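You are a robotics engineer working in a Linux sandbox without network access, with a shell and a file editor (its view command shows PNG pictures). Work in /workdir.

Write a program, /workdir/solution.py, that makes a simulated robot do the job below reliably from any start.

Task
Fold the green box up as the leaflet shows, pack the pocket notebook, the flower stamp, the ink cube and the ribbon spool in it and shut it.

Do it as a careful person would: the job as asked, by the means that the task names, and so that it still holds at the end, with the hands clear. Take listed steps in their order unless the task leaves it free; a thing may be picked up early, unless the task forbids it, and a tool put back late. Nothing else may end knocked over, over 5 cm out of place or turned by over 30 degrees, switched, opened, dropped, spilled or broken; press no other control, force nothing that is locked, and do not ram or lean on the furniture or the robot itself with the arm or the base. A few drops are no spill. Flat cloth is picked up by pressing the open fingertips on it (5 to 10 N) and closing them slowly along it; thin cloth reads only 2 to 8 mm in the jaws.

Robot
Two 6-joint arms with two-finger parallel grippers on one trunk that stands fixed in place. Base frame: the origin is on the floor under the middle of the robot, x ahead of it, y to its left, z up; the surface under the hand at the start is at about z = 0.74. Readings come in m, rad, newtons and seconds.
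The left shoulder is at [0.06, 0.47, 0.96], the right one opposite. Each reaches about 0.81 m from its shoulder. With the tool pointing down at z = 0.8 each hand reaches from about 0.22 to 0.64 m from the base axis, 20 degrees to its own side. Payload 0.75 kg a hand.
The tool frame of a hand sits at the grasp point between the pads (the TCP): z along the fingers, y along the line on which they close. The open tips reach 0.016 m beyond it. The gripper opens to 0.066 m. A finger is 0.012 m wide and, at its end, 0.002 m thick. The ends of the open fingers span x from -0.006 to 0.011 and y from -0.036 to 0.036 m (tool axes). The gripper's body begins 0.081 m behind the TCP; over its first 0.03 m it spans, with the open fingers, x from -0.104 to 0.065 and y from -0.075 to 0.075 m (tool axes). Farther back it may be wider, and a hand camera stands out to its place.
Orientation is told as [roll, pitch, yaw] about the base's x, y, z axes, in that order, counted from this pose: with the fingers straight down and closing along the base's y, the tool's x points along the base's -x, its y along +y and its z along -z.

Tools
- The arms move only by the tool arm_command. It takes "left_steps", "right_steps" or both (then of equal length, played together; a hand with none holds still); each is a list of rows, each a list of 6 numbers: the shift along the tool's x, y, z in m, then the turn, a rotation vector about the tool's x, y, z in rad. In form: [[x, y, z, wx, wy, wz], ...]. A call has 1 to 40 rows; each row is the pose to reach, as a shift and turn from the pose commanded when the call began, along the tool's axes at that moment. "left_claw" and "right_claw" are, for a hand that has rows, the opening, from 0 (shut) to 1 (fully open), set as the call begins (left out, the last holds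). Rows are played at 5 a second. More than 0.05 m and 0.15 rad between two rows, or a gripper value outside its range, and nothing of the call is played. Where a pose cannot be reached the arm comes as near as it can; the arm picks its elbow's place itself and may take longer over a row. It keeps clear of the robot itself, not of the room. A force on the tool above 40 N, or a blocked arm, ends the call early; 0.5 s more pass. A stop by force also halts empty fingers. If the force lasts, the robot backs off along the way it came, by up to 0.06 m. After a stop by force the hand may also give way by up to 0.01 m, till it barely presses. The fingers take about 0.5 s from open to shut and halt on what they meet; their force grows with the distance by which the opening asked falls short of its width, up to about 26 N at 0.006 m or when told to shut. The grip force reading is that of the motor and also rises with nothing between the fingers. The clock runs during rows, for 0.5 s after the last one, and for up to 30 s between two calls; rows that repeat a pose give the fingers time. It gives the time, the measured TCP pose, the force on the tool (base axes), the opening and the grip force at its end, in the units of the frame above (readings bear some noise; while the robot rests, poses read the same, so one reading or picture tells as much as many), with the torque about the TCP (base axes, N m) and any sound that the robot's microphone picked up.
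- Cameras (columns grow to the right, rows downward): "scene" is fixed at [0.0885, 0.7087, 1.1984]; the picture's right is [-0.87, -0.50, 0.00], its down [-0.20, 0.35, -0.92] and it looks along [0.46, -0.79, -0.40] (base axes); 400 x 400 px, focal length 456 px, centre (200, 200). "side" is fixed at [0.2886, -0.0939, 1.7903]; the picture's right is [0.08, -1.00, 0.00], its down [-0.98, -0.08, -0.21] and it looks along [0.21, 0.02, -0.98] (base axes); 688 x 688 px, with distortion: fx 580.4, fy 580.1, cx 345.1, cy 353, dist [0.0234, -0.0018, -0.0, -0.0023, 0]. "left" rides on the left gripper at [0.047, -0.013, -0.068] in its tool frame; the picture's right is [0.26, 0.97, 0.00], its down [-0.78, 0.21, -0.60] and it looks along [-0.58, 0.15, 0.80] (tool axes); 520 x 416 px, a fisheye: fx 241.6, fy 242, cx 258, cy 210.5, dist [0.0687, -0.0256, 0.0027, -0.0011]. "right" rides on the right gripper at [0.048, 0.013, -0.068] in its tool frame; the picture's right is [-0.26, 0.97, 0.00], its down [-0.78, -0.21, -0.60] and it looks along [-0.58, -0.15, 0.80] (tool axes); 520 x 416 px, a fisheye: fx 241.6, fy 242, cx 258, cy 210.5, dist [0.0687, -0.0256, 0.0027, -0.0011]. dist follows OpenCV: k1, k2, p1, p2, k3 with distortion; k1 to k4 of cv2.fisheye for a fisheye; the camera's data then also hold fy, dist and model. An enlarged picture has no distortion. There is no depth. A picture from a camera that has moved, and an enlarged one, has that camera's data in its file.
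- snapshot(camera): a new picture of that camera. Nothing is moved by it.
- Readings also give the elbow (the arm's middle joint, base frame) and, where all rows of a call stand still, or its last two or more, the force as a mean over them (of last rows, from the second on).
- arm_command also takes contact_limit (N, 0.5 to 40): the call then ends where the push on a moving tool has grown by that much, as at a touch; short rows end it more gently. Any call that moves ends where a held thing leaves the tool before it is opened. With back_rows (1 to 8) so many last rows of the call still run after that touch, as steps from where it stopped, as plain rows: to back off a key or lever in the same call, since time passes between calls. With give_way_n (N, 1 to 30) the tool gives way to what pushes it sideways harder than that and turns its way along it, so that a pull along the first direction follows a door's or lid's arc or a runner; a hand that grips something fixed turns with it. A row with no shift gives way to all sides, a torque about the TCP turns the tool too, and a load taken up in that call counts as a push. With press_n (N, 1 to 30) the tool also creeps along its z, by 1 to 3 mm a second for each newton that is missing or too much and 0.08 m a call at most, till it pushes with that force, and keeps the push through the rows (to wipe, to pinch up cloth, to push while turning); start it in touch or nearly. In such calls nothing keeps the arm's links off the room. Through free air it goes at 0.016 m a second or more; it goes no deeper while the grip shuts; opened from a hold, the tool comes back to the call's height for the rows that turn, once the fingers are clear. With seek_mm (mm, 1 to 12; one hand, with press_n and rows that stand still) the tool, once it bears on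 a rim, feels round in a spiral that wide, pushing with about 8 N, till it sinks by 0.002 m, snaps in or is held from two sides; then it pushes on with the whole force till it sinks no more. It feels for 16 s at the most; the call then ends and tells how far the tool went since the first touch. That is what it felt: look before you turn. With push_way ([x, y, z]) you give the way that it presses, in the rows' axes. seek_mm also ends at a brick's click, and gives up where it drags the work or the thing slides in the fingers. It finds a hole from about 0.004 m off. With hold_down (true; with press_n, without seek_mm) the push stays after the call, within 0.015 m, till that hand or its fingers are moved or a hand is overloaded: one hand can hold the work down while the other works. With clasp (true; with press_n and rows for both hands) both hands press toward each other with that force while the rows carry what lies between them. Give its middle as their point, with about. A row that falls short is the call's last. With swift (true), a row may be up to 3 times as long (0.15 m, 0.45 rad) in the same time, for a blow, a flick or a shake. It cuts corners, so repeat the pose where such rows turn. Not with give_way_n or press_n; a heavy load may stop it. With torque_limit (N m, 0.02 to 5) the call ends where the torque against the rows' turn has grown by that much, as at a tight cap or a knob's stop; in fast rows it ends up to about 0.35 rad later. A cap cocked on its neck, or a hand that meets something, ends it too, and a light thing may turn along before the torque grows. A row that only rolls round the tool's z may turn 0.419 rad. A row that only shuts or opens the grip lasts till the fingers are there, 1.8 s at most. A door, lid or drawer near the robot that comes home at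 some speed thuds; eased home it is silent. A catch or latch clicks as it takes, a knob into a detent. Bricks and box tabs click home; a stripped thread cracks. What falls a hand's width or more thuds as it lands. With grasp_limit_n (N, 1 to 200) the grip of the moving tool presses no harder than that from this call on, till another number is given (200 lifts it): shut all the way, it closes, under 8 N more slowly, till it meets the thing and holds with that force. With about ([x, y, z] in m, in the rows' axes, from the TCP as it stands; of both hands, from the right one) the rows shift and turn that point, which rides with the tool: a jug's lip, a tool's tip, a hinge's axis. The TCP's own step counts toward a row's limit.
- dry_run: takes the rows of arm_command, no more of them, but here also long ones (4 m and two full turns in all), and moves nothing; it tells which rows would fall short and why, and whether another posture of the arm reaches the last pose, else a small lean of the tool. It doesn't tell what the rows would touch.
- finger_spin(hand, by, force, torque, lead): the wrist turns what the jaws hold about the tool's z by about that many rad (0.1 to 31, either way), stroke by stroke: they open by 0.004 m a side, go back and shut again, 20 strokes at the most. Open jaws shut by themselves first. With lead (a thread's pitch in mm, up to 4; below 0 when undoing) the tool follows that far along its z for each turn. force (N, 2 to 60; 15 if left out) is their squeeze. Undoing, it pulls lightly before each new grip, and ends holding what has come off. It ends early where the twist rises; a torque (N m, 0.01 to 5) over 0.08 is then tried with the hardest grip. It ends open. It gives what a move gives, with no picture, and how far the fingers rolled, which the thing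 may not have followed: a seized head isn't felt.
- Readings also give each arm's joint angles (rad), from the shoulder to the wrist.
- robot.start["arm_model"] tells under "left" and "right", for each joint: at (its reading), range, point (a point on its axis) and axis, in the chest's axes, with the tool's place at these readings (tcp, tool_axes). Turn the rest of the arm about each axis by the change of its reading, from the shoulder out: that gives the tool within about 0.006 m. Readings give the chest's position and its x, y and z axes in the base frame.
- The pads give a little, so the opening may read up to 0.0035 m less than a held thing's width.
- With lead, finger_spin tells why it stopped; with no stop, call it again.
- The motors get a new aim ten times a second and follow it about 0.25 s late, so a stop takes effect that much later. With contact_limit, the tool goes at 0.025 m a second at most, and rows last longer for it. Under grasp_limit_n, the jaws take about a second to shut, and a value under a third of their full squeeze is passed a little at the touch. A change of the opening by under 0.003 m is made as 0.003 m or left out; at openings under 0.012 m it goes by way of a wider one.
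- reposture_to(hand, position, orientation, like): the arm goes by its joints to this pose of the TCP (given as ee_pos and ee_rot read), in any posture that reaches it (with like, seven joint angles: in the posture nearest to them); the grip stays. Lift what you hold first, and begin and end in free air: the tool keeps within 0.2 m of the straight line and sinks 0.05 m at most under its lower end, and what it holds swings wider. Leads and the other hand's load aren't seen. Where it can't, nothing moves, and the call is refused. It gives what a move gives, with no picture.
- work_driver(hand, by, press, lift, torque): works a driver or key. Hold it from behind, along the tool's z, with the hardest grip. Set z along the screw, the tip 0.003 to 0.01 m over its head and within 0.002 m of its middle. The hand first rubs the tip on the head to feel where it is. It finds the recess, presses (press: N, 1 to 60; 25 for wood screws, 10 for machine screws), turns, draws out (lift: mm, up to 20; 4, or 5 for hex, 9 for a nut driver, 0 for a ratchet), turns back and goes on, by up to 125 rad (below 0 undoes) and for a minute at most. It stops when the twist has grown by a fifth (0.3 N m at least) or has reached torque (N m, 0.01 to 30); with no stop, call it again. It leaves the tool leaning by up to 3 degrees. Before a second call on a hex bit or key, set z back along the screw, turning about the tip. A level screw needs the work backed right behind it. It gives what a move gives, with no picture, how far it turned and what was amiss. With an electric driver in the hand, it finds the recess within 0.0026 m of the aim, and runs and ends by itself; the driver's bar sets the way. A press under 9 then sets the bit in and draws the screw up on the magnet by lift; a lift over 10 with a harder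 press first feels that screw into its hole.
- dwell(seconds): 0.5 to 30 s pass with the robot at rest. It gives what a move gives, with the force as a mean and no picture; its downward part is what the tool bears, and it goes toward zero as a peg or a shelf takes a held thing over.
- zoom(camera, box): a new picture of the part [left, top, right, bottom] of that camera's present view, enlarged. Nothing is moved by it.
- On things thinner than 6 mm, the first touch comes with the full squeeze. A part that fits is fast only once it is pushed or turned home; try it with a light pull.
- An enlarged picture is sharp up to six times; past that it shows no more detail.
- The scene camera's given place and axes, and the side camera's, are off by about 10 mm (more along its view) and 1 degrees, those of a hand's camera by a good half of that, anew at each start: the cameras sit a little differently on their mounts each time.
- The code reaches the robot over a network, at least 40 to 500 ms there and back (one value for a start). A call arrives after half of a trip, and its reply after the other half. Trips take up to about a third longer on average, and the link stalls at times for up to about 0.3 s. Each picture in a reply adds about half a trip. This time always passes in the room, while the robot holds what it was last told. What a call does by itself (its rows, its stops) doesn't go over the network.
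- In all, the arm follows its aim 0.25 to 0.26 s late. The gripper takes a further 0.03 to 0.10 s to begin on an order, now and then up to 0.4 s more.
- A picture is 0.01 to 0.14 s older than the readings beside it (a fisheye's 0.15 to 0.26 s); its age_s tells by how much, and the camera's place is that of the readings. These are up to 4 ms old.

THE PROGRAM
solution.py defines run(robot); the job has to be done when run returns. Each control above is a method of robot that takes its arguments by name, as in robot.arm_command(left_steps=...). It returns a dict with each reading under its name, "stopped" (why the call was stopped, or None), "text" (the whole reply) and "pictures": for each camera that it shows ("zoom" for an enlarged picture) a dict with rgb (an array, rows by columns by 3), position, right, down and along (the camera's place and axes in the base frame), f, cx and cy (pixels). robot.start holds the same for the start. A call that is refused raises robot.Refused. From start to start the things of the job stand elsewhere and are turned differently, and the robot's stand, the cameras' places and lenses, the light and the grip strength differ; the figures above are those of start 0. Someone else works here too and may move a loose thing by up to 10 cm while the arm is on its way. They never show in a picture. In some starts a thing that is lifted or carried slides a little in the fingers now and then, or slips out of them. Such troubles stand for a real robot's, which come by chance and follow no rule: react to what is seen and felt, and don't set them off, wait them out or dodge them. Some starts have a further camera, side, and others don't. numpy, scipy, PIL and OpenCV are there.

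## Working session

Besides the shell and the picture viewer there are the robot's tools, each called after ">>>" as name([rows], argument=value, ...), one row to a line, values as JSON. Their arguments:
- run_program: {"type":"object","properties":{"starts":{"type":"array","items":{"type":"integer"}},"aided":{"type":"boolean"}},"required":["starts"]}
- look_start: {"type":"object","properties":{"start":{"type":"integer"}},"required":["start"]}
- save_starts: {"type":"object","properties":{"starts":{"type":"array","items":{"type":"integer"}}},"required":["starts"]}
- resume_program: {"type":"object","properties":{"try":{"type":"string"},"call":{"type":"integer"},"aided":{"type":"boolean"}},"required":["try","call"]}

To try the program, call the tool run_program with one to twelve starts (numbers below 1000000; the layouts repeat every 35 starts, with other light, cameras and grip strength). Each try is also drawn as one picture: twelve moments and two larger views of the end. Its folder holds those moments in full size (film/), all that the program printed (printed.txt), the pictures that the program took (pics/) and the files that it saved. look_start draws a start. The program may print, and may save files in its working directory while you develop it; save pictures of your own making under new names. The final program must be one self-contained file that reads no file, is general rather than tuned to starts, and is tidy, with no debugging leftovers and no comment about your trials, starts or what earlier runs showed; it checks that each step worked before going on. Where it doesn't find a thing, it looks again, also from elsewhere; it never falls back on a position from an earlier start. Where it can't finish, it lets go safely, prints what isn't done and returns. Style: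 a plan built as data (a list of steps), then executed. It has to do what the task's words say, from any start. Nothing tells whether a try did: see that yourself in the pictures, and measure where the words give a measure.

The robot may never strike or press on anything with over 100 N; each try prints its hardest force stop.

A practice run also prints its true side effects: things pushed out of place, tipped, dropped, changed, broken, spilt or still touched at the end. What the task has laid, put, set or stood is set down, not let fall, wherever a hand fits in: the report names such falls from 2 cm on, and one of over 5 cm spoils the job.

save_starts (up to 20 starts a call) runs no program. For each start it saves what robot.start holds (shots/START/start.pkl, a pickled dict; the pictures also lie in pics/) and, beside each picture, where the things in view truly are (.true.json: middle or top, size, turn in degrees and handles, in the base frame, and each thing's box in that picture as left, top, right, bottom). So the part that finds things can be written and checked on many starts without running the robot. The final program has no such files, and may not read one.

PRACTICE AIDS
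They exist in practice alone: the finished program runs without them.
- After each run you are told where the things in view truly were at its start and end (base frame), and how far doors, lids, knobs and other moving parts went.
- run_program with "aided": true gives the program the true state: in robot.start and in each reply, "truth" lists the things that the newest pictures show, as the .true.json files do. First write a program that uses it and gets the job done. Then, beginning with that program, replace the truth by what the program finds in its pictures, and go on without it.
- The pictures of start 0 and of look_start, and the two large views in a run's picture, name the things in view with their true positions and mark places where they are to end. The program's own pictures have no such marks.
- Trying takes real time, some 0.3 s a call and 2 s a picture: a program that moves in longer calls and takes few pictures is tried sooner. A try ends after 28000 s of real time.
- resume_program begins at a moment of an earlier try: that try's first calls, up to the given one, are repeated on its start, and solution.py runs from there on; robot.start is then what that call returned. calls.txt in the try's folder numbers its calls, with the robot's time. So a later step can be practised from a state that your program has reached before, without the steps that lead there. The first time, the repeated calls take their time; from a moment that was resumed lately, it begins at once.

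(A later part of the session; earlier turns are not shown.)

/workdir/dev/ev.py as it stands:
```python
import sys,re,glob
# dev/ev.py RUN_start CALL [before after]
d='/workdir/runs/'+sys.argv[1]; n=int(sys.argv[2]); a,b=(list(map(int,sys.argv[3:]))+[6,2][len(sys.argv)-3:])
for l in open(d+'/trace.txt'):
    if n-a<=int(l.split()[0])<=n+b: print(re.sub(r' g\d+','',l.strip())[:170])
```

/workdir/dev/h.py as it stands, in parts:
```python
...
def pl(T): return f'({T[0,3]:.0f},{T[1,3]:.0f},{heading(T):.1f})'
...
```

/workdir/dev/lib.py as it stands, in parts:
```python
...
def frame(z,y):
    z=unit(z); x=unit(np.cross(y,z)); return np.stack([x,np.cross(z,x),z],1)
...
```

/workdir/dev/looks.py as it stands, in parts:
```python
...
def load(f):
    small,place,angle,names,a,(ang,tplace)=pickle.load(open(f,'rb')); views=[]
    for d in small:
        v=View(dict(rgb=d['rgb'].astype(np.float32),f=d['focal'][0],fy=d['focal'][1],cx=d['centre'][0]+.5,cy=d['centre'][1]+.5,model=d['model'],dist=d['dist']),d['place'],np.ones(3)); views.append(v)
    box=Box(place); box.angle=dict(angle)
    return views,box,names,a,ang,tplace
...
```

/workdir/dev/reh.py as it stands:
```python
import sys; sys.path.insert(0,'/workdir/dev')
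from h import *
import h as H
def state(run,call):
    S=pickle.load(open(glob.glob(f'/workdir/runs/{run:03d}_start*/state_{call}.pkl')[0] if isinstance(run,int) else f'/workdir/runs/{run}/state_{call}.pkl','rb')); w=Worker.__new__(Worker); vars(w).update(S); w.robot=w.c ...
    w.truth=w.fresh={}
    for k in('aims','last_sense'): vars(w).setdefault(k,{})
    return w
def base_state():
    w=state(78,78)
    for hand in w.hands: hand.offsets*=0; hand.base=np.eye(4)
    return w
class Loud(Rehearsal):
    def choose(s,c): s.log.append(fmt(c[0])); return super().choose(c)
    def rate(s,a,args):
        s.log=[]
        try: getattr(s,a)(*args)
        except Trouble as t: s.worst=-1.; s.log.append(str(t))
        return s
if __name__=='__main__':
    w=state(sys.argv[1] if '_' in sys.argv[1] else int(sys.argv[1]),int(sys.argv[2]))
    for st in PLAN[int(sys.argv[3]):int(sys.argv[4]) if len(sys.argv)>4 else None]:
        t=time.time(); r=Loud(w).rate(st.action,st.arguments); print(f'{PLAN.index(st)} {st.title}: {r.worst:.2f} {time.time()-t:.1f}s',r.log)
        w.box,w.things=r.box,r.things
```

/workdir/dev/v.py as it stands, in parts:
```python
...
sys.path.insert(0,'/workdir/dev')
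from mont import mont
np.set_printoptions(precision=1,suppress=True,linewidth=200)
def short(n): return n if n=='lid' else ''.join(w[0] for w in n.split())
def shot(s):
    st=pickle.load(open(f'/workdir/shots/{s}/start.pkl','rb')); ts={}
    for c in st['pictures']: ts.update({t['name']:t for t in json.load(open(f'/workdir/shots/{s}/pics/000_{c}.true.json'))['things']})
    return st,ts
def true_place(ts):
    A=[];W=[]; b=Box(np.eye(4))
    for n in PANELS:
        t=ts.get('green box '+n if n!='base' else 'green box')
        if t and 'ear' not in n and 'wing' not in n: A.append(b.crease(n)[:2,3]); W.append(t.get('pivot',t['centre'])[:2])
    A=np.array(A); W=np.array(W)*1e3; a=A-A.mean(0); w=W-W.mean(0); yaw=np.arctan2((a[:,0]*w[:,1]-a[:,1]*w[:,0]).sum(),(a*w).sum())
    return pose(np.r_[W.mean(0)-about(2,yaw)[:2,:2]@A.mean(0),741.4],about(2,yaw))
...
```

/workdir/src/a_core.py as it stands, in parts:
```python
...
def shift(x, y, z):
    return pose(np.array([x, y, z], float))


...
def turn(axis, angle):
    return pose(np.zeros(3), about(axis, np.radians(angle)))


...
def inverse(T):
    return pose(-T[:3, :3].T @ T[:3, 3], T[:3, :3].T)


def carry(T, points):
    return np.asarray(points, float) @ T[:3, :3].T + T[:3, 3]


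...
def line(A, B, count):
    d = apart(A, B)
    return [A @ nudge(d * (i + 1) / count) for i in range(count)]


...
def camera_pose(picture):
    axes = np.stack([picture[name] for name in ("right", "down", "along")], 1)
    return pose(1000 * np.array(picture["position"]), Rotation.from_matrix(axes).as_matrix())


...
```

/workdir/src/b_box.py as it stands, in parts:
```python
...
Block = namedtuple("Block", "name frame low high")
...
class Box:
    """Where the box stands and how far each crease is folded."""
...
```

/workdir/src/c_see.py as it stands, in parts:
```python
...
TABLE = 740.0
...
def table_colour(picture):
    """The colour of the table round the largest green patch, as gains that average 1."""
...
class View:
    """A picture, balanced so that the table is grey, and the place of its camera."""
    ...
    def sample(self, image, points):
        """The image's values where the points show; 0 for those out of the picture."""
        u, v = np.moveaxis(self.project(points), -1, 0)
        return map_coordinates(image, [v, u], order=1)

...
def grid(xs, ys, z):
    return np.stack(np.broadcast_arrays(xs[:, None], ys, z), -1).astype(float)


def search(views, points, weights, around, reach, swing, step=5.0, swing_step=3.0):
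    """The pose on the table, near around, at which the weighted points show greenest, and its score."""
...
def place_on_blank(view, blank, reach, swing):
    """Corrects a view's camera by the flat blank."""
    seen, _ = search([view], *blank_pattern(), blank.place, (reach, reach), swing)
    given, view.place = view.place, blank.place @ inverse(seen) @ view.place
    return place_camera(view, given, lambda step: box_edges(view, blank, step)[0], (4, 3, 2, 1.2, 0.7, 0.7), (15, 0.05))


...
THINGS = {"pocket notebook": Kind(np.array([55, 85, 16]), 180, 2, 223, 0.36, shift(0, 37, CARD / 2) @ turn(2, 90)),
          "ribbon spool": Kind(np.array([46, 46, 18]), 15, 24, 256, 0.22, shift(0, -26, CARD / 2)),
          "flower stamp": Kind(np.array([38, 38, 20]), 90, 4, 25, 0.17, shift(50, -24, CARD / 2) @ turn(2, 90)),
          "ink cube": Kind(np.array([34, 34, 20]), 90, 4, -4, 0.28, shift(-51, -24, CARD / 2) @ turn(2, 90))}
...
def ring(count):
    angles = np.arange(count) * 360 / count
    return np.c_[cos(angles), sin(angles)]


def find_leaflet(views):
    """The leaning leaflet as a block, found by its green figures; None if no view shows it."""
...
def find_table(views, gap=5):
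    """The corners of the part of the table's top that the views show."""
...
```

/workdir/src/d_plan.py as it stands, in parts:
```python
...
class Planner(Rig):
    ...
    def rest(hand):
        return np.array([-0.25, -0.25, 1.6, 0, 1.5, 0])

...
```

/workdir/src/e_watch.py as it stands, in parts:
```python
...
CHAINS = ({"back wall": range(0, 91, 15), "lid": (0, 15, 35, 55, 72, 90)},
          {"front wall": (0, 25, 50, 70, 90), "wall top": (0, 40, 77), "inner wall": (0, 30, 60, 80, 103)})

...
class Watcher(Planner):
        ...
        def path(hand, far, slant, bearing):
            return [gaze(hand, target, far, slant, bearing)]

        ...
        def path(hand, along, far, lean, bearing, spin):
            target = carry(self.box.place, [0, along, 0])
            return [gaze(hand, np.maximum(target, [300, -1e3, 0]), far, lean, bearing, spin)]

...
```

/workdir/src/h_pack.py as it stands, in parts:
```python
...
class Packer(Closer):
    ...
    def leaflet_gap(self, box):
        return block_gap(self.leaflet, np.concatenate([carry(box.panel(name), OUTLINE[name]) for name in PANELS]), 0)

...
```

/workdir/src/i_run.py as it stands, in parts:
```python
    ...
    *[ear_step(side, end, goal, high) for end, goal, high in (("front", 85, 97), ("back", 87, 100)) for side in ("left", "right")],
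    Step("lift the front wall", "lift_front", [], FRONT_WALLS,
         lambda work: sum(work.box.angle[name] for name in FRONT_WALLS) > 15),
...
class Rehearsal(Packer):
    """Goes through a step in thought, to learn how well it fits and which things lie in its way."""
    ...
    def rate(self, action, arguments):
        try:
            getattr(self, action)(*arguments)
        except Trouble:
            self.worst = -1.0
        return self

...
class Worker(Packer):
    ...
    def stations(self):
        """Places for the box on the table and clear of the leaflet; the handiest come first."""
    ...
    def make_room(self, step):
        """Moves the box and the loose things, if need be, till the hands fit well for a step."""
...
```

```bash
cd /workdir; cat > dev/simall.py <<'E'
"""offline planning of the whole job on every layout"""
import sys; sys.path.insert(0,'/workdir/dev')
from reh import *
import v as V
class Sim(Worker):
    play=Rehearsal.play; call=anchor=look=read_box=box_views=check_box=see_thing=Rehearsal.skip
    gripping=staticmethod(Rehearsal.gripping)
    def seek(s,n): pass
    def slide(s,g): s.ev.append('>'+pl(g)); super().slide(g)
    def put_aside(s,n): s.ev.append('a:'+short(n)); super().put_aside(n)
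def make(s):
    f=f'/tmp/lay{s}.pkl'
    if not os.path.exists(f):
        st,ts=V.shot(s); B=V.true_place(ts); views=[]
        for c,p in st['pictures'].items():
            w=table_colour(p); v=View(p,camera_pose(p),np.array([1.13,1.04,.83]) if w is None else w); g=v.place
            if place_on_blank(v,Box(B),110,12)[1]<60: v.place=g
            views.append(v)
        lf=find_leaflet(views); tb=find_table(views)
        R=sorted(glob.glob(f'/workdir/runs/1*_start{s}/state_*.pkl'),key=os.path.getmtime)
        for r in R[::-1]:
            S=pickle.load(open(r,'rb'))
            if S.get('table') is not None: lf,tb=S['leaflet'],S['table']; break
        pickle.dump((B,tuple(lf),tb,{n:shift(*np.array(ts[n]['centre'][:2])*1e3,TABLE)@turn(2,ts[n]['yaw']) for n in THINGS if n in ts}),open(f,'wb'))
    B,lf,tb,things=pickle.load(open(f,'rb'))
    w=base_state(); w.__class__=Sim; w.box=Box(B); w.leaflet=Block(*lf); w.table=tb; w.things=things; w.ignored=set(); w.brushed=set(); w.clicks=0; w.aims={}; w.last_sense={}
    for h in w.hands: h.goal=h.read=w.rest(h)
    return w
if __name__=='__main__':
  for s in map(int,sys.argv[1:]):
    t=time.time(); w=make(s); o=[]
    for k,st in enumerate(PLAN):
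        if not k or st.action=='pack' and st.arguments[0] not in w.things: continue
        w.ev=[]
        try:
            if st.watch is not None: w.make_room(st)
            w.worst=1; getattr(w,st.action)(*st.arguments)
            if st.action in('lift_front',): w.box.angle.update({'inner wall':20})
        except Trouble as e: o.append(f'#{k} {w.ev} FAIL {e}'); break
        if w.ev or w.worst<FAIR: o.append(f'#{k} '+' '.join(w.ev)+(f' W{w.worst:.2f}' if w.worst<FAIR else ''))
    print(s,f'{time.time()-t:.0f}s L{pl(w.leaflet.frame)}',len(w.things),' | '.join(o),flush=True)
E
sed -i 's/^from mont import mont/from mont import mont/' dev/v.py; timeout 500 python3 dev/simall.py 12 24 32
```

```text
12 13s L(530,-60,0.0) 4 #1 a:fs a:ic a:rs >(360,-80,0.0) | #2 [] FAIL no posture reaches the work
24 65s L(554,96,3.0) 4 #1 a:pn a:rs a:ic >(385,80,180.0) | #4 >(385,-10,-168.0) | #10 >(410,80,180.0) | #12 >(385,80,180.0) | #17 >(410,80,180.0) | #23 >(410,20,180.0) | #25 >(410,-40,180.0)
32 167s L(590,18,-15.0) 4 #1 a:rs >(360,-80,0.0) | #2 a:ic >(385,-110,-12.0) | #9 >(410,-80,0.0) | #12 >(410,-50,-12.0) | #17 >(410,-80,0.0) | #22 >(410,-50,0.0) | #24  W-0.41
```

```bash
cd /workdir; cat > /tmp/a.py <<'E'
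import sys; sys.path.insert(0,'/workdir/dev'); from simall import *
for s in range(35):
    w=make(s); st=next(w.stations(),None); print(s,'L'+pl(w.leaflet.frame),'box',pl(w.box.place),'st',st is not None and pl(st),len(list(w.stations())),len(w.things),'tab',w.table.min(0),w.table.max(0))
w=make(12); w.things={}
for yaw in (-36,-24,-12,0,12,24,36):
  for y in (-140,-80,-20):
    o=[]
    for x in range(355,410,10):
        w.box=Box(shift(x,y,741.4)@turn(2,yaw)); g=w.leaflet_gap(w.box)
        o.append(f'{g:3.0f}/{Rehearsal(w).rate("stand_up",["left side"]).worst:5.2f}' if g>0 else '   -     ')
    print(yaw,y,' '.join(o))
E
python3 /tmp/a.py
```

```text
0 L(716,-156,-3.0) box (487,-109,-0.7) st (410,-80,0.0) 81 4 tab [ 295. -760.] [855. 630.]
1 L(668,-54,-18.0) box (408,-31,30.6) st (410,-80,0.0) 125 4 tab [ 215. -730.] [855. 725.]
2 L(698,-78,3.0) box (414,-11,-153.0) st (410,80,180.0) 147 4 tab [ 200. -725.] [855. 750.]
3 L(662,90,12.0) box (462,-72,11.6) st (410,-80,0.0) 93 4 tab [ 250. -710.] [855. 740.]
4 L(698,120,-6.0) box (376,78,-24.7) st (410,-80,0.0) 147 4 tab [ 205. -680.] [855. 755.]
5 L(650,144,3.0) box (380,-8,0.3) st (410,-80,0.0) 96 4 tab [ 260. -670.] [855. 755.]
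6 L(632,-78,9.0) box (373,16,7.0) st (410,-80,0.0) 98 4 tab [ 205. -675.] [855. 755.]
7 L(632,42,0.0) box (462,-37,-3.6) st (410,-80,0.0) 106 4 tab [ 205. -760.] [855. 675.]
8 L(656,-120,-12.0) box (386,-45,20.4) st (410,-80,0.0) 135 4 tab [ 200. -760.] [855. 670.]
9 L(644,18,-6.0) box (423,-82,28.5) st (410,-80,0.0) 80 4 tab [ 255. -760.] [855. 665.]
10 L(674,-108,-6.0) box (456,56,169.7) st (410,80,180.0) 138 4 tab [ 205. -760.] [855. 625.]
11 L(596,12,-15.0) box (361,-136,2.4) st (385,-50,0.0) 59 4 tab [ 205. -760.] [855. 680.]
12 L(530,-60,0.0) box (324,16,27.5) st (360,-80,0.0) 25 4 tab [ 150. -760.] [855. 675.]
13 L(626,54,-12.0) box (363,111,21.7) st (410,-80,0.0) 89 4 tab [ 210. -625.] [855. 755.]
14 L(590,-108,-3.0) box (312,-69,-174.0) st (410,80,180.0) 79 4 tab [ 145. -730.] [855. 740.]
15 L(764,-108,3.0) box (481,23,-14.6) st (410,-80,0.0) 70 4 tab [ 310. -725.] [855. 715.]
16 L(668,-72,0.0) box (422,-18,-30.2) st (410,-80,0.0) 107 4 tab [ 260. -760.] [855. 670.]
17 L(674,54,9.0) box (366,9,-156.0) st (410,80,180.0) 141 4 tab [ 205. -730.] [855. 720.]
18 L(638,-150,9.0) box (416,-33,-162.1) st (410,80,180.0) 104 4 tab [ 200. -730.] [855. 755.]
19 L(536,72,-15.0) box (286,-124,2.2) st (335,-110,0.0) 8 4 tab [ 130. -760.] [825. 665.]
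20 L(638,-150,0.0) box (462,-135,8.7) st (410,-80,0.0) 79 4 tab [ 260. -760.] [855. 670.]
21 L(668,-96,12.0) box (364,-60,-16.7) st (410,-80,0.0) 122 4 tab [ 210. -720.] [855. 720.]
22 L(572,-96,3.0) box (337,-133,29.0) st (385,-80,0.0) 55 4 tab [ 165. -760.] [855. 670.]
23 L(620,-6,0.0) box (460,202,166.2) st (410,80,180.0) 99 4 tab [ 155. -640.] [855. 755.]
24 L(554,96,3.0) box (284,220,-158.3) st (385,80,180.0) 49 4 tab [ 130. -625.] [830. 755.]
25 L(728,126,-9.0) box (421,32,17.4) st (410,-80,0.0) 112 4 tab [ 260. -725.] [855. 715.]
26 L(662,72,-3.0) box (435,84,-24.9) st (410,-80,0.0) 134 4 tab [ 210. -620.] [855. 755.]
27 L(644,-36,-3.0) box (402,-125,-18.9) st (410,-80,0.0) 116 4 tab [ 210. -760.] [855. 670.]
28 L(602,-102,-12.0) box (443,-70,-9.4) st (410,-80,0.0) 89 4 tab [ 155. -735.] [855. 740.]
29 L(614,-138,-9.0) box (406,-152,39.2) st (410,-80,0.0) 104 4 tab [ 170. -760.] [855. 665.]
30 L(644,-78,-6.0) box (400,-56,42.2) st (410,-80,0.0) 121 4 tab [ 215. -715.] [855. 725.]
31 L(632,-150,15.0) box (421,-150,8.4) st (410,-80,0.0) 84 4 tab [ 200. -760.] [855. 665.]
32 L(590,18,-15.0) box (410,154,-10.8) st (360,-80,0.0) 31 4 tab [ 250. -630.] [855. 755.]
33 L(626,96,0.0) box (436,-4,24.7) st (410,-80,0.0) 107 4 tab [ 165. -670.] [855. 755.]
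34 L(554,150,15.0) box (331,99,-138.0) st (385,50,180.0) 56 4 tab [ 130. -675.] [840. 755.]
-36 -140    -         -         -         -         -         -     
-36 -80    -         -         -         -         -         -     
-36 -20    -         -         -         -         -         -     
-24 -140    -         -         -         -         -         -     
-24 -80    -         -         -         -         -         -     
-24 -20    -         -         -         -         -         -     
-12 -140    -         -         -         -         -         -     
-12 -80    -         -         -         -         -         -     
-12 -20  16/-1.00   6/-0.29    -         -         -         -     
0 -140  38/-1.00  28/-1.00  18/-1.00   8/ 0.06    -         -     
0 -80  38/-1.00  28/-1.00  18/-1.00   8/ 0.06    -         -     
0 -20  38/-1.00  28/-1.00  18/-1.00   8/ 0.04    -         -     
12 -140  18/-1.00   8/-1.00    -         -         -         -     
12 -80  18/-1.00   8/-1.00    -         -         -         -     
12 -20  18/-1.00   8/-1.00    -         -         -         -     
24 -140   3/ 0.46    -         -         -         -         -     
24 -80   3/ 0.46    -         -         -         -         -     
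24 -20   3/ 0.46    -         -         -         -         -     
36 -140    -         -         -         -         -         -     
36 -80    -         -         -         -         -         -     
36 -20    -         -         -         -         -         -     
```

```bash
cd /workdir; grep -n -B8 "TEXT 634" runs/106_start32/log.txt | cut -c1-150; python3 dev/ev.py 106_start32 634 3 7;  grep -n -B6 "TEXT 613" runs/106_start5/log.txt | cut -c1-150; python3 dev/ev.py 106_start5 613 2 4; python3 -c "
import pickle; s=pickle.load(open('shots/19/start.pkl','rb')); print([k for k in s]); print(s['chest position'] if 'chest position' in s else '')"
```

```text
64-  way 558 l 0.96 sp=(0, 45),le=10,sp=0,be=30
65-  look 592 (349,-83,-2.1) err(-0.8,0.1,0.1) fw=48/47 wt=7/9 iw=65/63
66-#12 lock the inner wall [592 p142 1130s real 1332 cpu 178]
67-  way 592 r 0.88 le=-15,fl=0
68-  way 594 l 0.87 sp=(36, 62),le=20,sp=90,be=30
69-  TEXT 617 stopped in row 3 (right hand): the held thing left the tool
70-  TEXT 619 stopped in row 2 (right hand): the held thing left the tool
71-  way 626 l 0.60 al=25,le=65,sw=10,fl=1
72:  TEXT 634 left hand out of reach, approached as far as the arm can: row 5 (row 5: the arm would meet the robot's body; short by 0.004 m and 0.0 ra
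631 1209s settle:359<lock_front:352 | l* [-25 -80 60] m[0 1 -2] F[-5 9 4] w0 | r [37 -78 17] m[-3 1 -3] F[-3 -3 4] w9
632 1210s settle:359<lock_front:352 | l* [-25 -81 60] m[0 0 -1] F[1 0 -7] w0 | r [37 -78 17] m[-3 1 -3] F[-4 -3 6] w9
633 1211s settle:359<lock_front:352 | l* [-24 -81 62] m[1 0 0] F[6 -12 -8] w0 | r [37 -78 17] m[-3 1 -3] F[-2 -2 5] w9
634 1212s lock_front:353<roll_front:323 | l* [-25 -79 54] m[0 1 4] F[-3 8 4] w0 | r [37 -78 17] m[-3 1 -3] F[-3 -2 5] w9
635 1213s lock_front:355<roll_front:323 | l* [-25 -80 54] m[0 1 4] F[-3 7 5] w0 | r [37 -78 17] m[-3 1 -3] F[-3 -2 5] w9
636 1214s lock_front:355<roll_front:323 | l* [-25 -80 54] m[0 1 4] F[-3 7 4] w0 | r [37 -78 17] m[-3 1 -3] F[-3 -1 5] w9
637 1215s lock_front:355<roll_front:323 | l* [-25 -80 53] m[0 1 4] F[-3 6 4] w0 | r [37 -78 17] m[-3 1 -3] F[-4 -2 5] w9
638 1216s lock_front:355<roll_front:323 | l* [-25 -80 53] m[0 1 4] F[-2 7 4] w0 | r [38 -78 17] m[-3 1 -4] F[-3 -1 6] w9
639 1216s lock_front:355<roll_front:323 | l* [-25 -80 53] m[0 1 4] F[-2 6 4] w0 | r [38 -78 17] m[-3 1 -4] F[-3 -2 5] w9
640 1217s lock_front:355<roll_front:323 | l* [-25 -80 53] m[0 1 4] F[-2 5 3] w0 | r [38 -78 17] m[-3 1 -4] F[-3 0 5] w9
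641 1221s lock_front:358<roll_front:323 | l [-25 -80 53] m[0 1 3] F[-1 4 3] w0 | r [38 -78 17] m[-3 1 -4] F[-3 -1 6] w9
60-  TEXT 553 stopped in row 8 (left hand): the force on the tool passed its limit at 40 N (the readings are from after the stop)
61-While trying to lock the inner wall: the arm stopped in row 8 (left hand): the force on the tool passed its limit at 40 N.
62-  look 572 (355,-29,1.3) err(-0.1,0.6,-0.2) fw=90/89 wt=80/85 iw=40/94
63-  way 574 r 0.88 le=-15,fl=0
64-  way 576 l 0.92 sp=(36, 62),le=20,sp=90,be=30
65-  way 605 l 0.83 al=25,le=65,sw=10,fl=1
66:  TEXT 613 left hand out of reach, approached as far as the arm can: row 2 (row 2: the arm would meet the robot's body; short by 0.008 m and 0.017 
611 1328s lock_front:355<roll_front:323 | l* [-26 -82 49] m[-1 0 -1] F[-1 4 10] w0 | r [38 -79 16] m[-2 -1 -5] F[-2 -2 2] w9
612 1329s lock_front:355<roll_front:323 | l* [-26 -81 49] m[-1 0 -1] F[-1 2 18] w0 | r [38 -79 16] m[-2 -1 -5] F[-1 0 2] w9
613 1330s lock_front:355<roll_front:323 | l* [-26 -81 49] m[-1 0 -1] F[-1 1 24] w0 | r [38 -79 16] m[-2 -1 -5] F[0 0 2] w9
614 1331s lock_front:355<roll_front:323 | l* [-26 -81 49] m[-1 0 -1] F[-1 1 24] w0 | r [38 -79 16] m[-2 -1 -5] F[-1 -1 0] w9
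615 1333s lock_front:355<roll_front:323 | l* [-26 -82 49] m[-1 0 -1] F[-1 3 24] w0 | r [38 -79 15] m[-2 -1 -5] F[-1 -1 3] w9
616 1334s lock_front:355<roll_front:323 | l* [-26 -81 49] m[-1 0 -1] F[-4 6 28] w0 | r [38 -79 15] m[-2 -1 -5] F[-1 0 2] w9
617 1338s lock_front:358<roll_front:323 | l [-26 -82 49] m[-1 0 -1] F[-5 6 28] w0 | r [38 -79 15] m[-2 -1 -5] F[-2 -1 2] w9
['stopped', 'text', 'clock', 'left_ee_pos', 'left_ee_rot', 'left_force', 'left_wrist_torque', 'left_width', 'left_gripper_force', 'left_joint angles', 'left_elbow', 'right_ee_pos', 'right_ee_rot', 'right_force', 'right_wrist_torque', 'right_width', 'right_gripper_force', 'right_joint angles', 'right_elbow', 'chest position', 'chest axes', 'pictures', 'arm_model']
[0.0, -0.0002, 0.9599]
```

>>> look_start(start=19)

```text
clock: 0.0
left_ee_pos: [0.3472, 0.0601, 1.0167]
left_ee_rot: [0.016, 0.011, -0.004]
left_force: [-1.1, 0.3, 0.2]
left_wrist_torque: [-0.05, -0.02, -0.02]
left_width: 0.0659
left_gripper_force: 0.1
left_joint angles: [0.96, 0.543, 0.0, 0.929, 0.0, 1.691, 0.955]
left_elbow: [0.178, 0.301, 1.186]
right_ee_pos: [0.4155, -0.2113, 0.9706]
right_ee_rot: [-0.01, 0.012, 0.004]
right_force: [0.0, -0.3, -0.2]
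right_wrist_torque: [0.0, -0.01, 0.0]
right_width: 0.0659
right_gripper_force: 0.1
right_joint angles: [0.63, 0.311, 0.0, 1.452, -0.002, 1.395, 0.625]
right_elbow: [0.1797, -0.383, 1.227]
chest position: [0.0, -0.0002, 0.9599]
chest axes: [[1.0, -0.0002, 0.0], [0.0002, 1.0, 0.0], [0.0, 0.0, 1.0]]
pictures: runs/112_start19/pics/000_scene.png, runs/112_start19/pics/000_right.png, runs/112_start19/pics/000_left.png, runs/112_start19/pics/000_side.png
```

```bash
cd /workdir; python3 - <<'E'
import cv2,numpy as np
a=[cv2.resize(cv2.imread(f'runs/112_start19/pics/000_{c}.png'),(640,640)) for c in('scene','side')]
cv2.imwrite('dev/m.png',np.hstack(a))
E
```

```text
(no output)
```

View /workdir/dev/m.png

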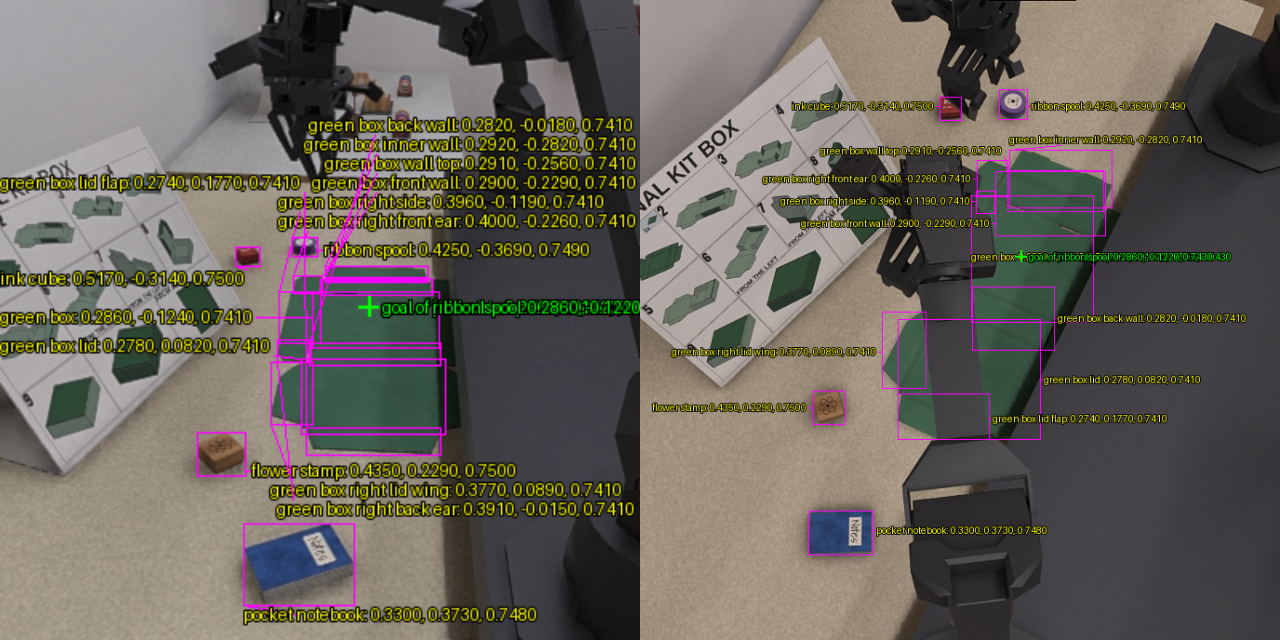

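```bash
cd /workdir; cat > dev/tight.py <<'E'
import sys; sys.path.insert(0,'/workdir/dev'); from simall import *
def states(far_first=True):
    w=make(4); w.things={}; w.box=Box(shift(410,-80,741.4)); out=[]
    order=[4,5,2,3]+list(range(6,22))+[26]
    for k in order:
        st=PLAN[k]; out.append((k,dict(w.box.angle))); r=Rehearsal(w).rate(st.action,st.arguments); w.box=r.box
        if k==10: w.box.angle['inner wall']=20
    return out
if __name__=='__main__':
  s=int(sys.argv[1]); w=make(s); w.things={}; only=list(map(int,sys.argv[2:]))
  for k,ang in states():
    if only and k not in only: continue
    st=PLAN[k]; res=[]; t=time.time()
    for yaw in range(-45,46,15):
        for y in range(-260,101,60):
            for x in range(440,300,-5):
                w.box=Box(shift(x,y,741.4)@turn(2,yaw)); w.box.angle=dict(ang)
                if w.leaflet_gap(w.box)>10: res.append((round(Rehearsal(w).rate(st.action,st.arguments).worst,2),x,y,yaw)); break
    res.sort(reverse=True); print(k,st.title,f'{time.time()-t:.0f}s',sum(r[0]>0.2 for r in res),' '.join(f'{r[0]}@{r[1]},{r[2]},{r[3]}' for r in res[:4]),flush=True)
E
(python3 dev/tight.py 19 > /tmp/t19.txt 2>&1 &) ; timeout 570 python3 dev/tight.py 12 > /tmp/t12.txt 2>&1; cat /tmp/t19.txt; echo; cat /tmp/t12.txt
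```

```text
4 lift the right side 9s 28 1.0@365,100,0 1.0@345,100,15 1.0@335,100,30 1.0@335,-200,0
5 fold the right side 54s 28 0.92@335,100,30 0.92@335,-140,-15 0.92@320,40,30 0.92@320,40,-30
2 lift the left side 9s 15 1.0@440,-200,45 1.0@440,-200,30 1.0@440,-260,45 1.0@430,-260,30
3 fold the left side 83s 24 0.92@400,100,-15 0.88@430,-140,30 0.88@415,-140,15 0.74@390,-80,0
6 turn in the left front ear 26s 22 0.88@390,-80,0 0.85@430,-140,30 0.84@415,-140,15 0.84@360,-80,15
7 turn in the right front ear 16s 21 0.94@370,-20,-15 0.92@375,-140,0 0.92@355,-80,-15 0.92@335,-140,-15
8 turn in the left back ear 14s 15 0.84@385,40,0 0.84@385,-20,0 0.8@400,100,0 0.8@400,100,-15
9 turn in the right back ear 17s 22 0.9@335,100,30 0.9@320,40,30 0.88@360,100,15 0.88@345,40,15
10 lift the front wall 5s 27 1.0@440,-200,30 1.0@440,-260,45 1.0@440,-260,30 1.0@415,-260,15
11 raise the front wall 14s 27 0.96@405,-80,0 0.96@390,40,0 0.96@385,-20,0 0.96@360,-80,15
12 lock the inner wall 3s 1 0.39@355,-80,-15 0.01@390,-140,0 -0.07@385,40,-15 -0.12@370,-20,-15
13 fold the back wall up 32s 27 1.0@425,-140,15 1.0@405,-80,0 1.0@400,40,0 1.0@390,40,15
14 lay the lid back on the table 14s 40 1.0@435,100,-15 1.0@430,-140,30 1.0@425,-140,15 1.0@420,40,-15
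15 lift the left lid wing 7s 14 1.0@415,100,0 1.0@405,-80,0 1.0@400,100,-15 1.0@385,40,-15
16 fold the left lid wing 42s 11 0.92@335,-140,-15 0.9@355,-80,-15 0.88@405,-80,0 0.88@305,-20,-30
17 lift the right lid wing 9s 30 1.0@430,-140,30 1.0@405,100,30 1.0@405,100,15 1.0@400,40,0
18 fold the right lid wing 55s 24 0.92@440,-200,45 0.92@440,-200,30 0.92@430,-140,30 0.92@425,-140,15
19 lift the lid flap 10s 30 1.0@440,-260,30 1.0@435,100,-15 1.0@420,40,-15 1.0@415,100,0
20 fold the lid flap 53s 27 0.96@345,-260,-15 0.92@430,-140,30 0.92@425,-140,15 0.92@420,-260,15
21 raise the lid again 28s 32 1.0@425,-140,15 1.0@420,40,-15 1.0@415,-80,0 1.0@405,-20,-15

4 lift the right side 11s 34 1.0@355,100,15 1.0@355,-140,15 1.0@340,100,30 1.0@340,40,30
5 fold the right side 55s 31 0.92@390,100,15 0.92@355,100,30 0.92@355,-20,30 0.92@350,-20,-15
2 lift the left side 16s 22 1.0@430,-260,15 1.0@405,-260,30 0.97@410,100,-15 0.87@340,-260,45
3 fold the left side 82s 30 0.92@410,100,-15 0.88@330,-200,45 0.84@330,100,45 0.84@330,40,45
6 turn in the left front ear 18s 26 0.88@390,-20,0 0.88@390,-80,0 0.88@390,-140,0 0.88@360,-140,15
7 turn in the right front ear 18s 29 0.96@365,40,-15 0.92@350,-20,-15 0.92@330,-80,-15 0.92@330,-140,-15
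8 turn in the left back ear 13s 15 0.8@425,100,0 0.8@410,100,-15 0.8@395,-20,0 0.78@395,40,0
9 turn in the right back ear 16s 23 0.9@390,-80,15 0.9@355,100,30 0.9@355,-80,30 0.88@425,100,0
10 lift the front wall 5s 29 1.0@410,-200,15 1.0@405,-260,30 1.0@395,-80,0 1.0@395,-140,15
11 raise the front wall 15s 31 0.96@425,100,0 0.96@425,40,0 0.96@395,-20,0 0.96@395,-80,0
12 lock the inner wall 3s 2 0.82@375,40,-15 0.26@350,-20,-15 0.13@400,100,-30 -1.0@440,-260,15
13 fold the back wall up 27s 26 1.0@425,40,0 1.0@410,40,15 1.0@410,-20,15 1.0@410,-80,15
14 lay the lid back on the table 14s 39 1.0@425,100,0 1.0@425,40,0 1.0@425,-20,0 1.0@425,-80,0
15 lift the left lid wing 6s 17 1.0@425,100,0 1.0@425,40,0 1.0@410,100,-15 1.0@400,100,-30
16 fold the left lid wing 37s 11 0.91@330,-80,-15 0.91@330,-140,-15 0.91@330,-200,-15 0.91@330,-260,-15
17 lift the right lid wing 7s 31 1.0@410,100,15 1.0@410,40,15 1.0@410,-20,15 1.0@410,-80,15
18 fold the right lid wing 53s 23 0.92@410,-80,15 0.92@410,-140,15 0.92@410,-200,15 0.92@405,-260,30
19 lift the lid flap 11s 28 1.0@425,100,0 1.0@425,40,0 1.0@425,-20,0 1.0@410,100,15
20 fold the lid flap 49s 23 0.94@430,-260,0 0.94@360,-260,-15 0.92@440,-260,15 0.92@430,-200,0
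21 raise the lid again 28s 31 1.0@430,-200,0 1.0@425,40,0 1.0@425,-20,0 1.0@425,-80,0
26 shut the lid 31s 21 1.0@425,100,0 1.0@425,40,0 1.0@425,-20,0 1.0@425,-80,0
```

```bash
cd /workdir; cat > /tmp/a.py <<'E'
import sys; sys.path.insert(0,'/workdir/dev'); from simall import *
spots = [((0, y + size * wide * a, up + size * high * b), weight * high / 35) for y, up, wide, high in FIGURES for size, weight in ((0.55, 1), (1.35, -1)) for a, b in ring(8)]
points, weights = map(np.array, zip(*spots)); ims=[]
for s in (19,12,24,34,22,32):
    st,ts=V.shot(s); B=V.true_place(ts); views=[]
    for c,p in st['pictures'].items():
        w=table_colour(p); v=View(p,camera_pose(p),np.array([1.13,1.04,.83]) if w is None else w); g=v.place
        n=place_on_blank(v,Box(B),110,12)[1]
        if n>60: views.append(v)
    lf=find_leaflet(views); f=lf.frame@inverse(LEAFLET_LEAN); g,sc=search(views, carry(LEAFLET_LEAN, points), weights, f, (16,16), 4, 2.0, 1.0); print(s,pl(f),pl(g),sc,len(views))
    # top-down map of the table plane round the foot
    G=grid(np.arange(-60,60,.5),np.arange(-280,280,.5),0); G=carry(g,G)
    for v in views[:1]:
        im=np.stack([v.sample(v.rgb[...,i],G) for i in (2,1,0)],-1).clip(0,255).astype(np.uint8).copy()
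        cv2.line(im,(128,112),(992,112),(0,0,255),1); cv2.line(im,(128,112),(128,140),(0,0,255),1); cv2.line(im,(992,112),(992,140),(0,0,255),1); ims.append(im[40:190])
cv2.imwrite('dev/m.png',np.vstack(ims))
E
python3 /tmp/a.py; for f in runs/111_*/log.txt; do grep -A4 '^  slide' $f | grep -E 'slide|look' | cut -c1-45 | paste - - ; done | awk '{print $2,$5}' | tr '\n' ';' | cut -c1-2500
```

```text
19 (536,72,-15.0) (542,74,-17.0) 1.6034582753166322 4
12 (530,-48,0.0) (526,-50,1.0) 1.508046745342892 4
24 (554,96,3.0) (558,102,2.0) 1.577403338899349 4
34 (554,156,12.0) (554,154,12.0) 1.5880693287636725 4
22 (572,-96,3.0) (572,-96,3.0) 1.6389310413354017 4
32 (590,18,-15.0) (594,16,-14.0) 1.8581881919214325 4
(385,-50,0.0) (389,-40,0.1);(385,-80,-12.0) (365,-86,-6.8);(385,-80,-12.0) (382,-80,-13.2);(410,-80,0.0) (410,-80,-0.0);(410,-50,0.0) (411,-52,-0.4);(410,-20,0.0) (411,-19,-0.3);(360,-80,0.0) to;147 slide;trying the;(360,-80,0.0) to;187 slide;trying the;(360,-80,0.0) to;227 GAVE;(410,-80,0.0) (411,-102,2.8);(410,-80,0.0) (412,-76,-0.3);(410,-20,0.0) (408,-18,-0.0);(410,-80,0.0) (397,-91,1.4);(460,-80,0.0) (443,-80,-3.8);(460,-80,0.0) (449,-79,-1.7);(460,-80,0.0) (460,-82,-0.9);(410,-80,0.0) (410,-81,-0.4);(460,-80,0.0) (458,-78,-0.2);(410,-80,0.0) (412,-84,-0.8);(410,-50,0.0) (411,-51,-0.7);(410,-20,0.0) (412,-25,-1.3);(410,-80,0.0) (403,-74,0.2);(410,-80,0.0) (413,-81,0.2);(410,-20,0.0) (412,-22,-0.8);(410,80,180.0) (408,92,178.5);(410,80,180.0) (411,80,179.3);(410,20,180.0) (413,23,-179.3);(385,-10,180.0) (387,-7,-179.2);(360,-80,0.0) (355,-96,-0.8);(360,-80,0.0) (360,-80,0.2);(410,10,-12.0) (415,9,-12.4);(360,-80,0.0) (360,-81,-0.2);329 r;420 slide;545 slide;702 slide;919 w;1122 slide;1199 ;(410,-80,0.0) (410,-93,0.9);(410,-80,0.0) (411,-80,0.6);(410,-50,0.0) (411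,-51,0.2);(410,-20,0.0) (411,-21,-0.1);(410,-80,0.0) (413,-90,0.8);(410,-50,0.0) (410,-51,-0.4);(410,-20,0.0) (410,-21,-0.5);(410,-80,0.0) (402,-86,-0.2);(410,-50,0.0) (413,-53,-1.1);(410,-20,0.0) (412,-22,-0.4);(410,-80,0.0) (402,-86,3.7);(410,-50,0.0) (412,-50,0.0);(410,-20,0.0) (410,-22,-0.0);
```

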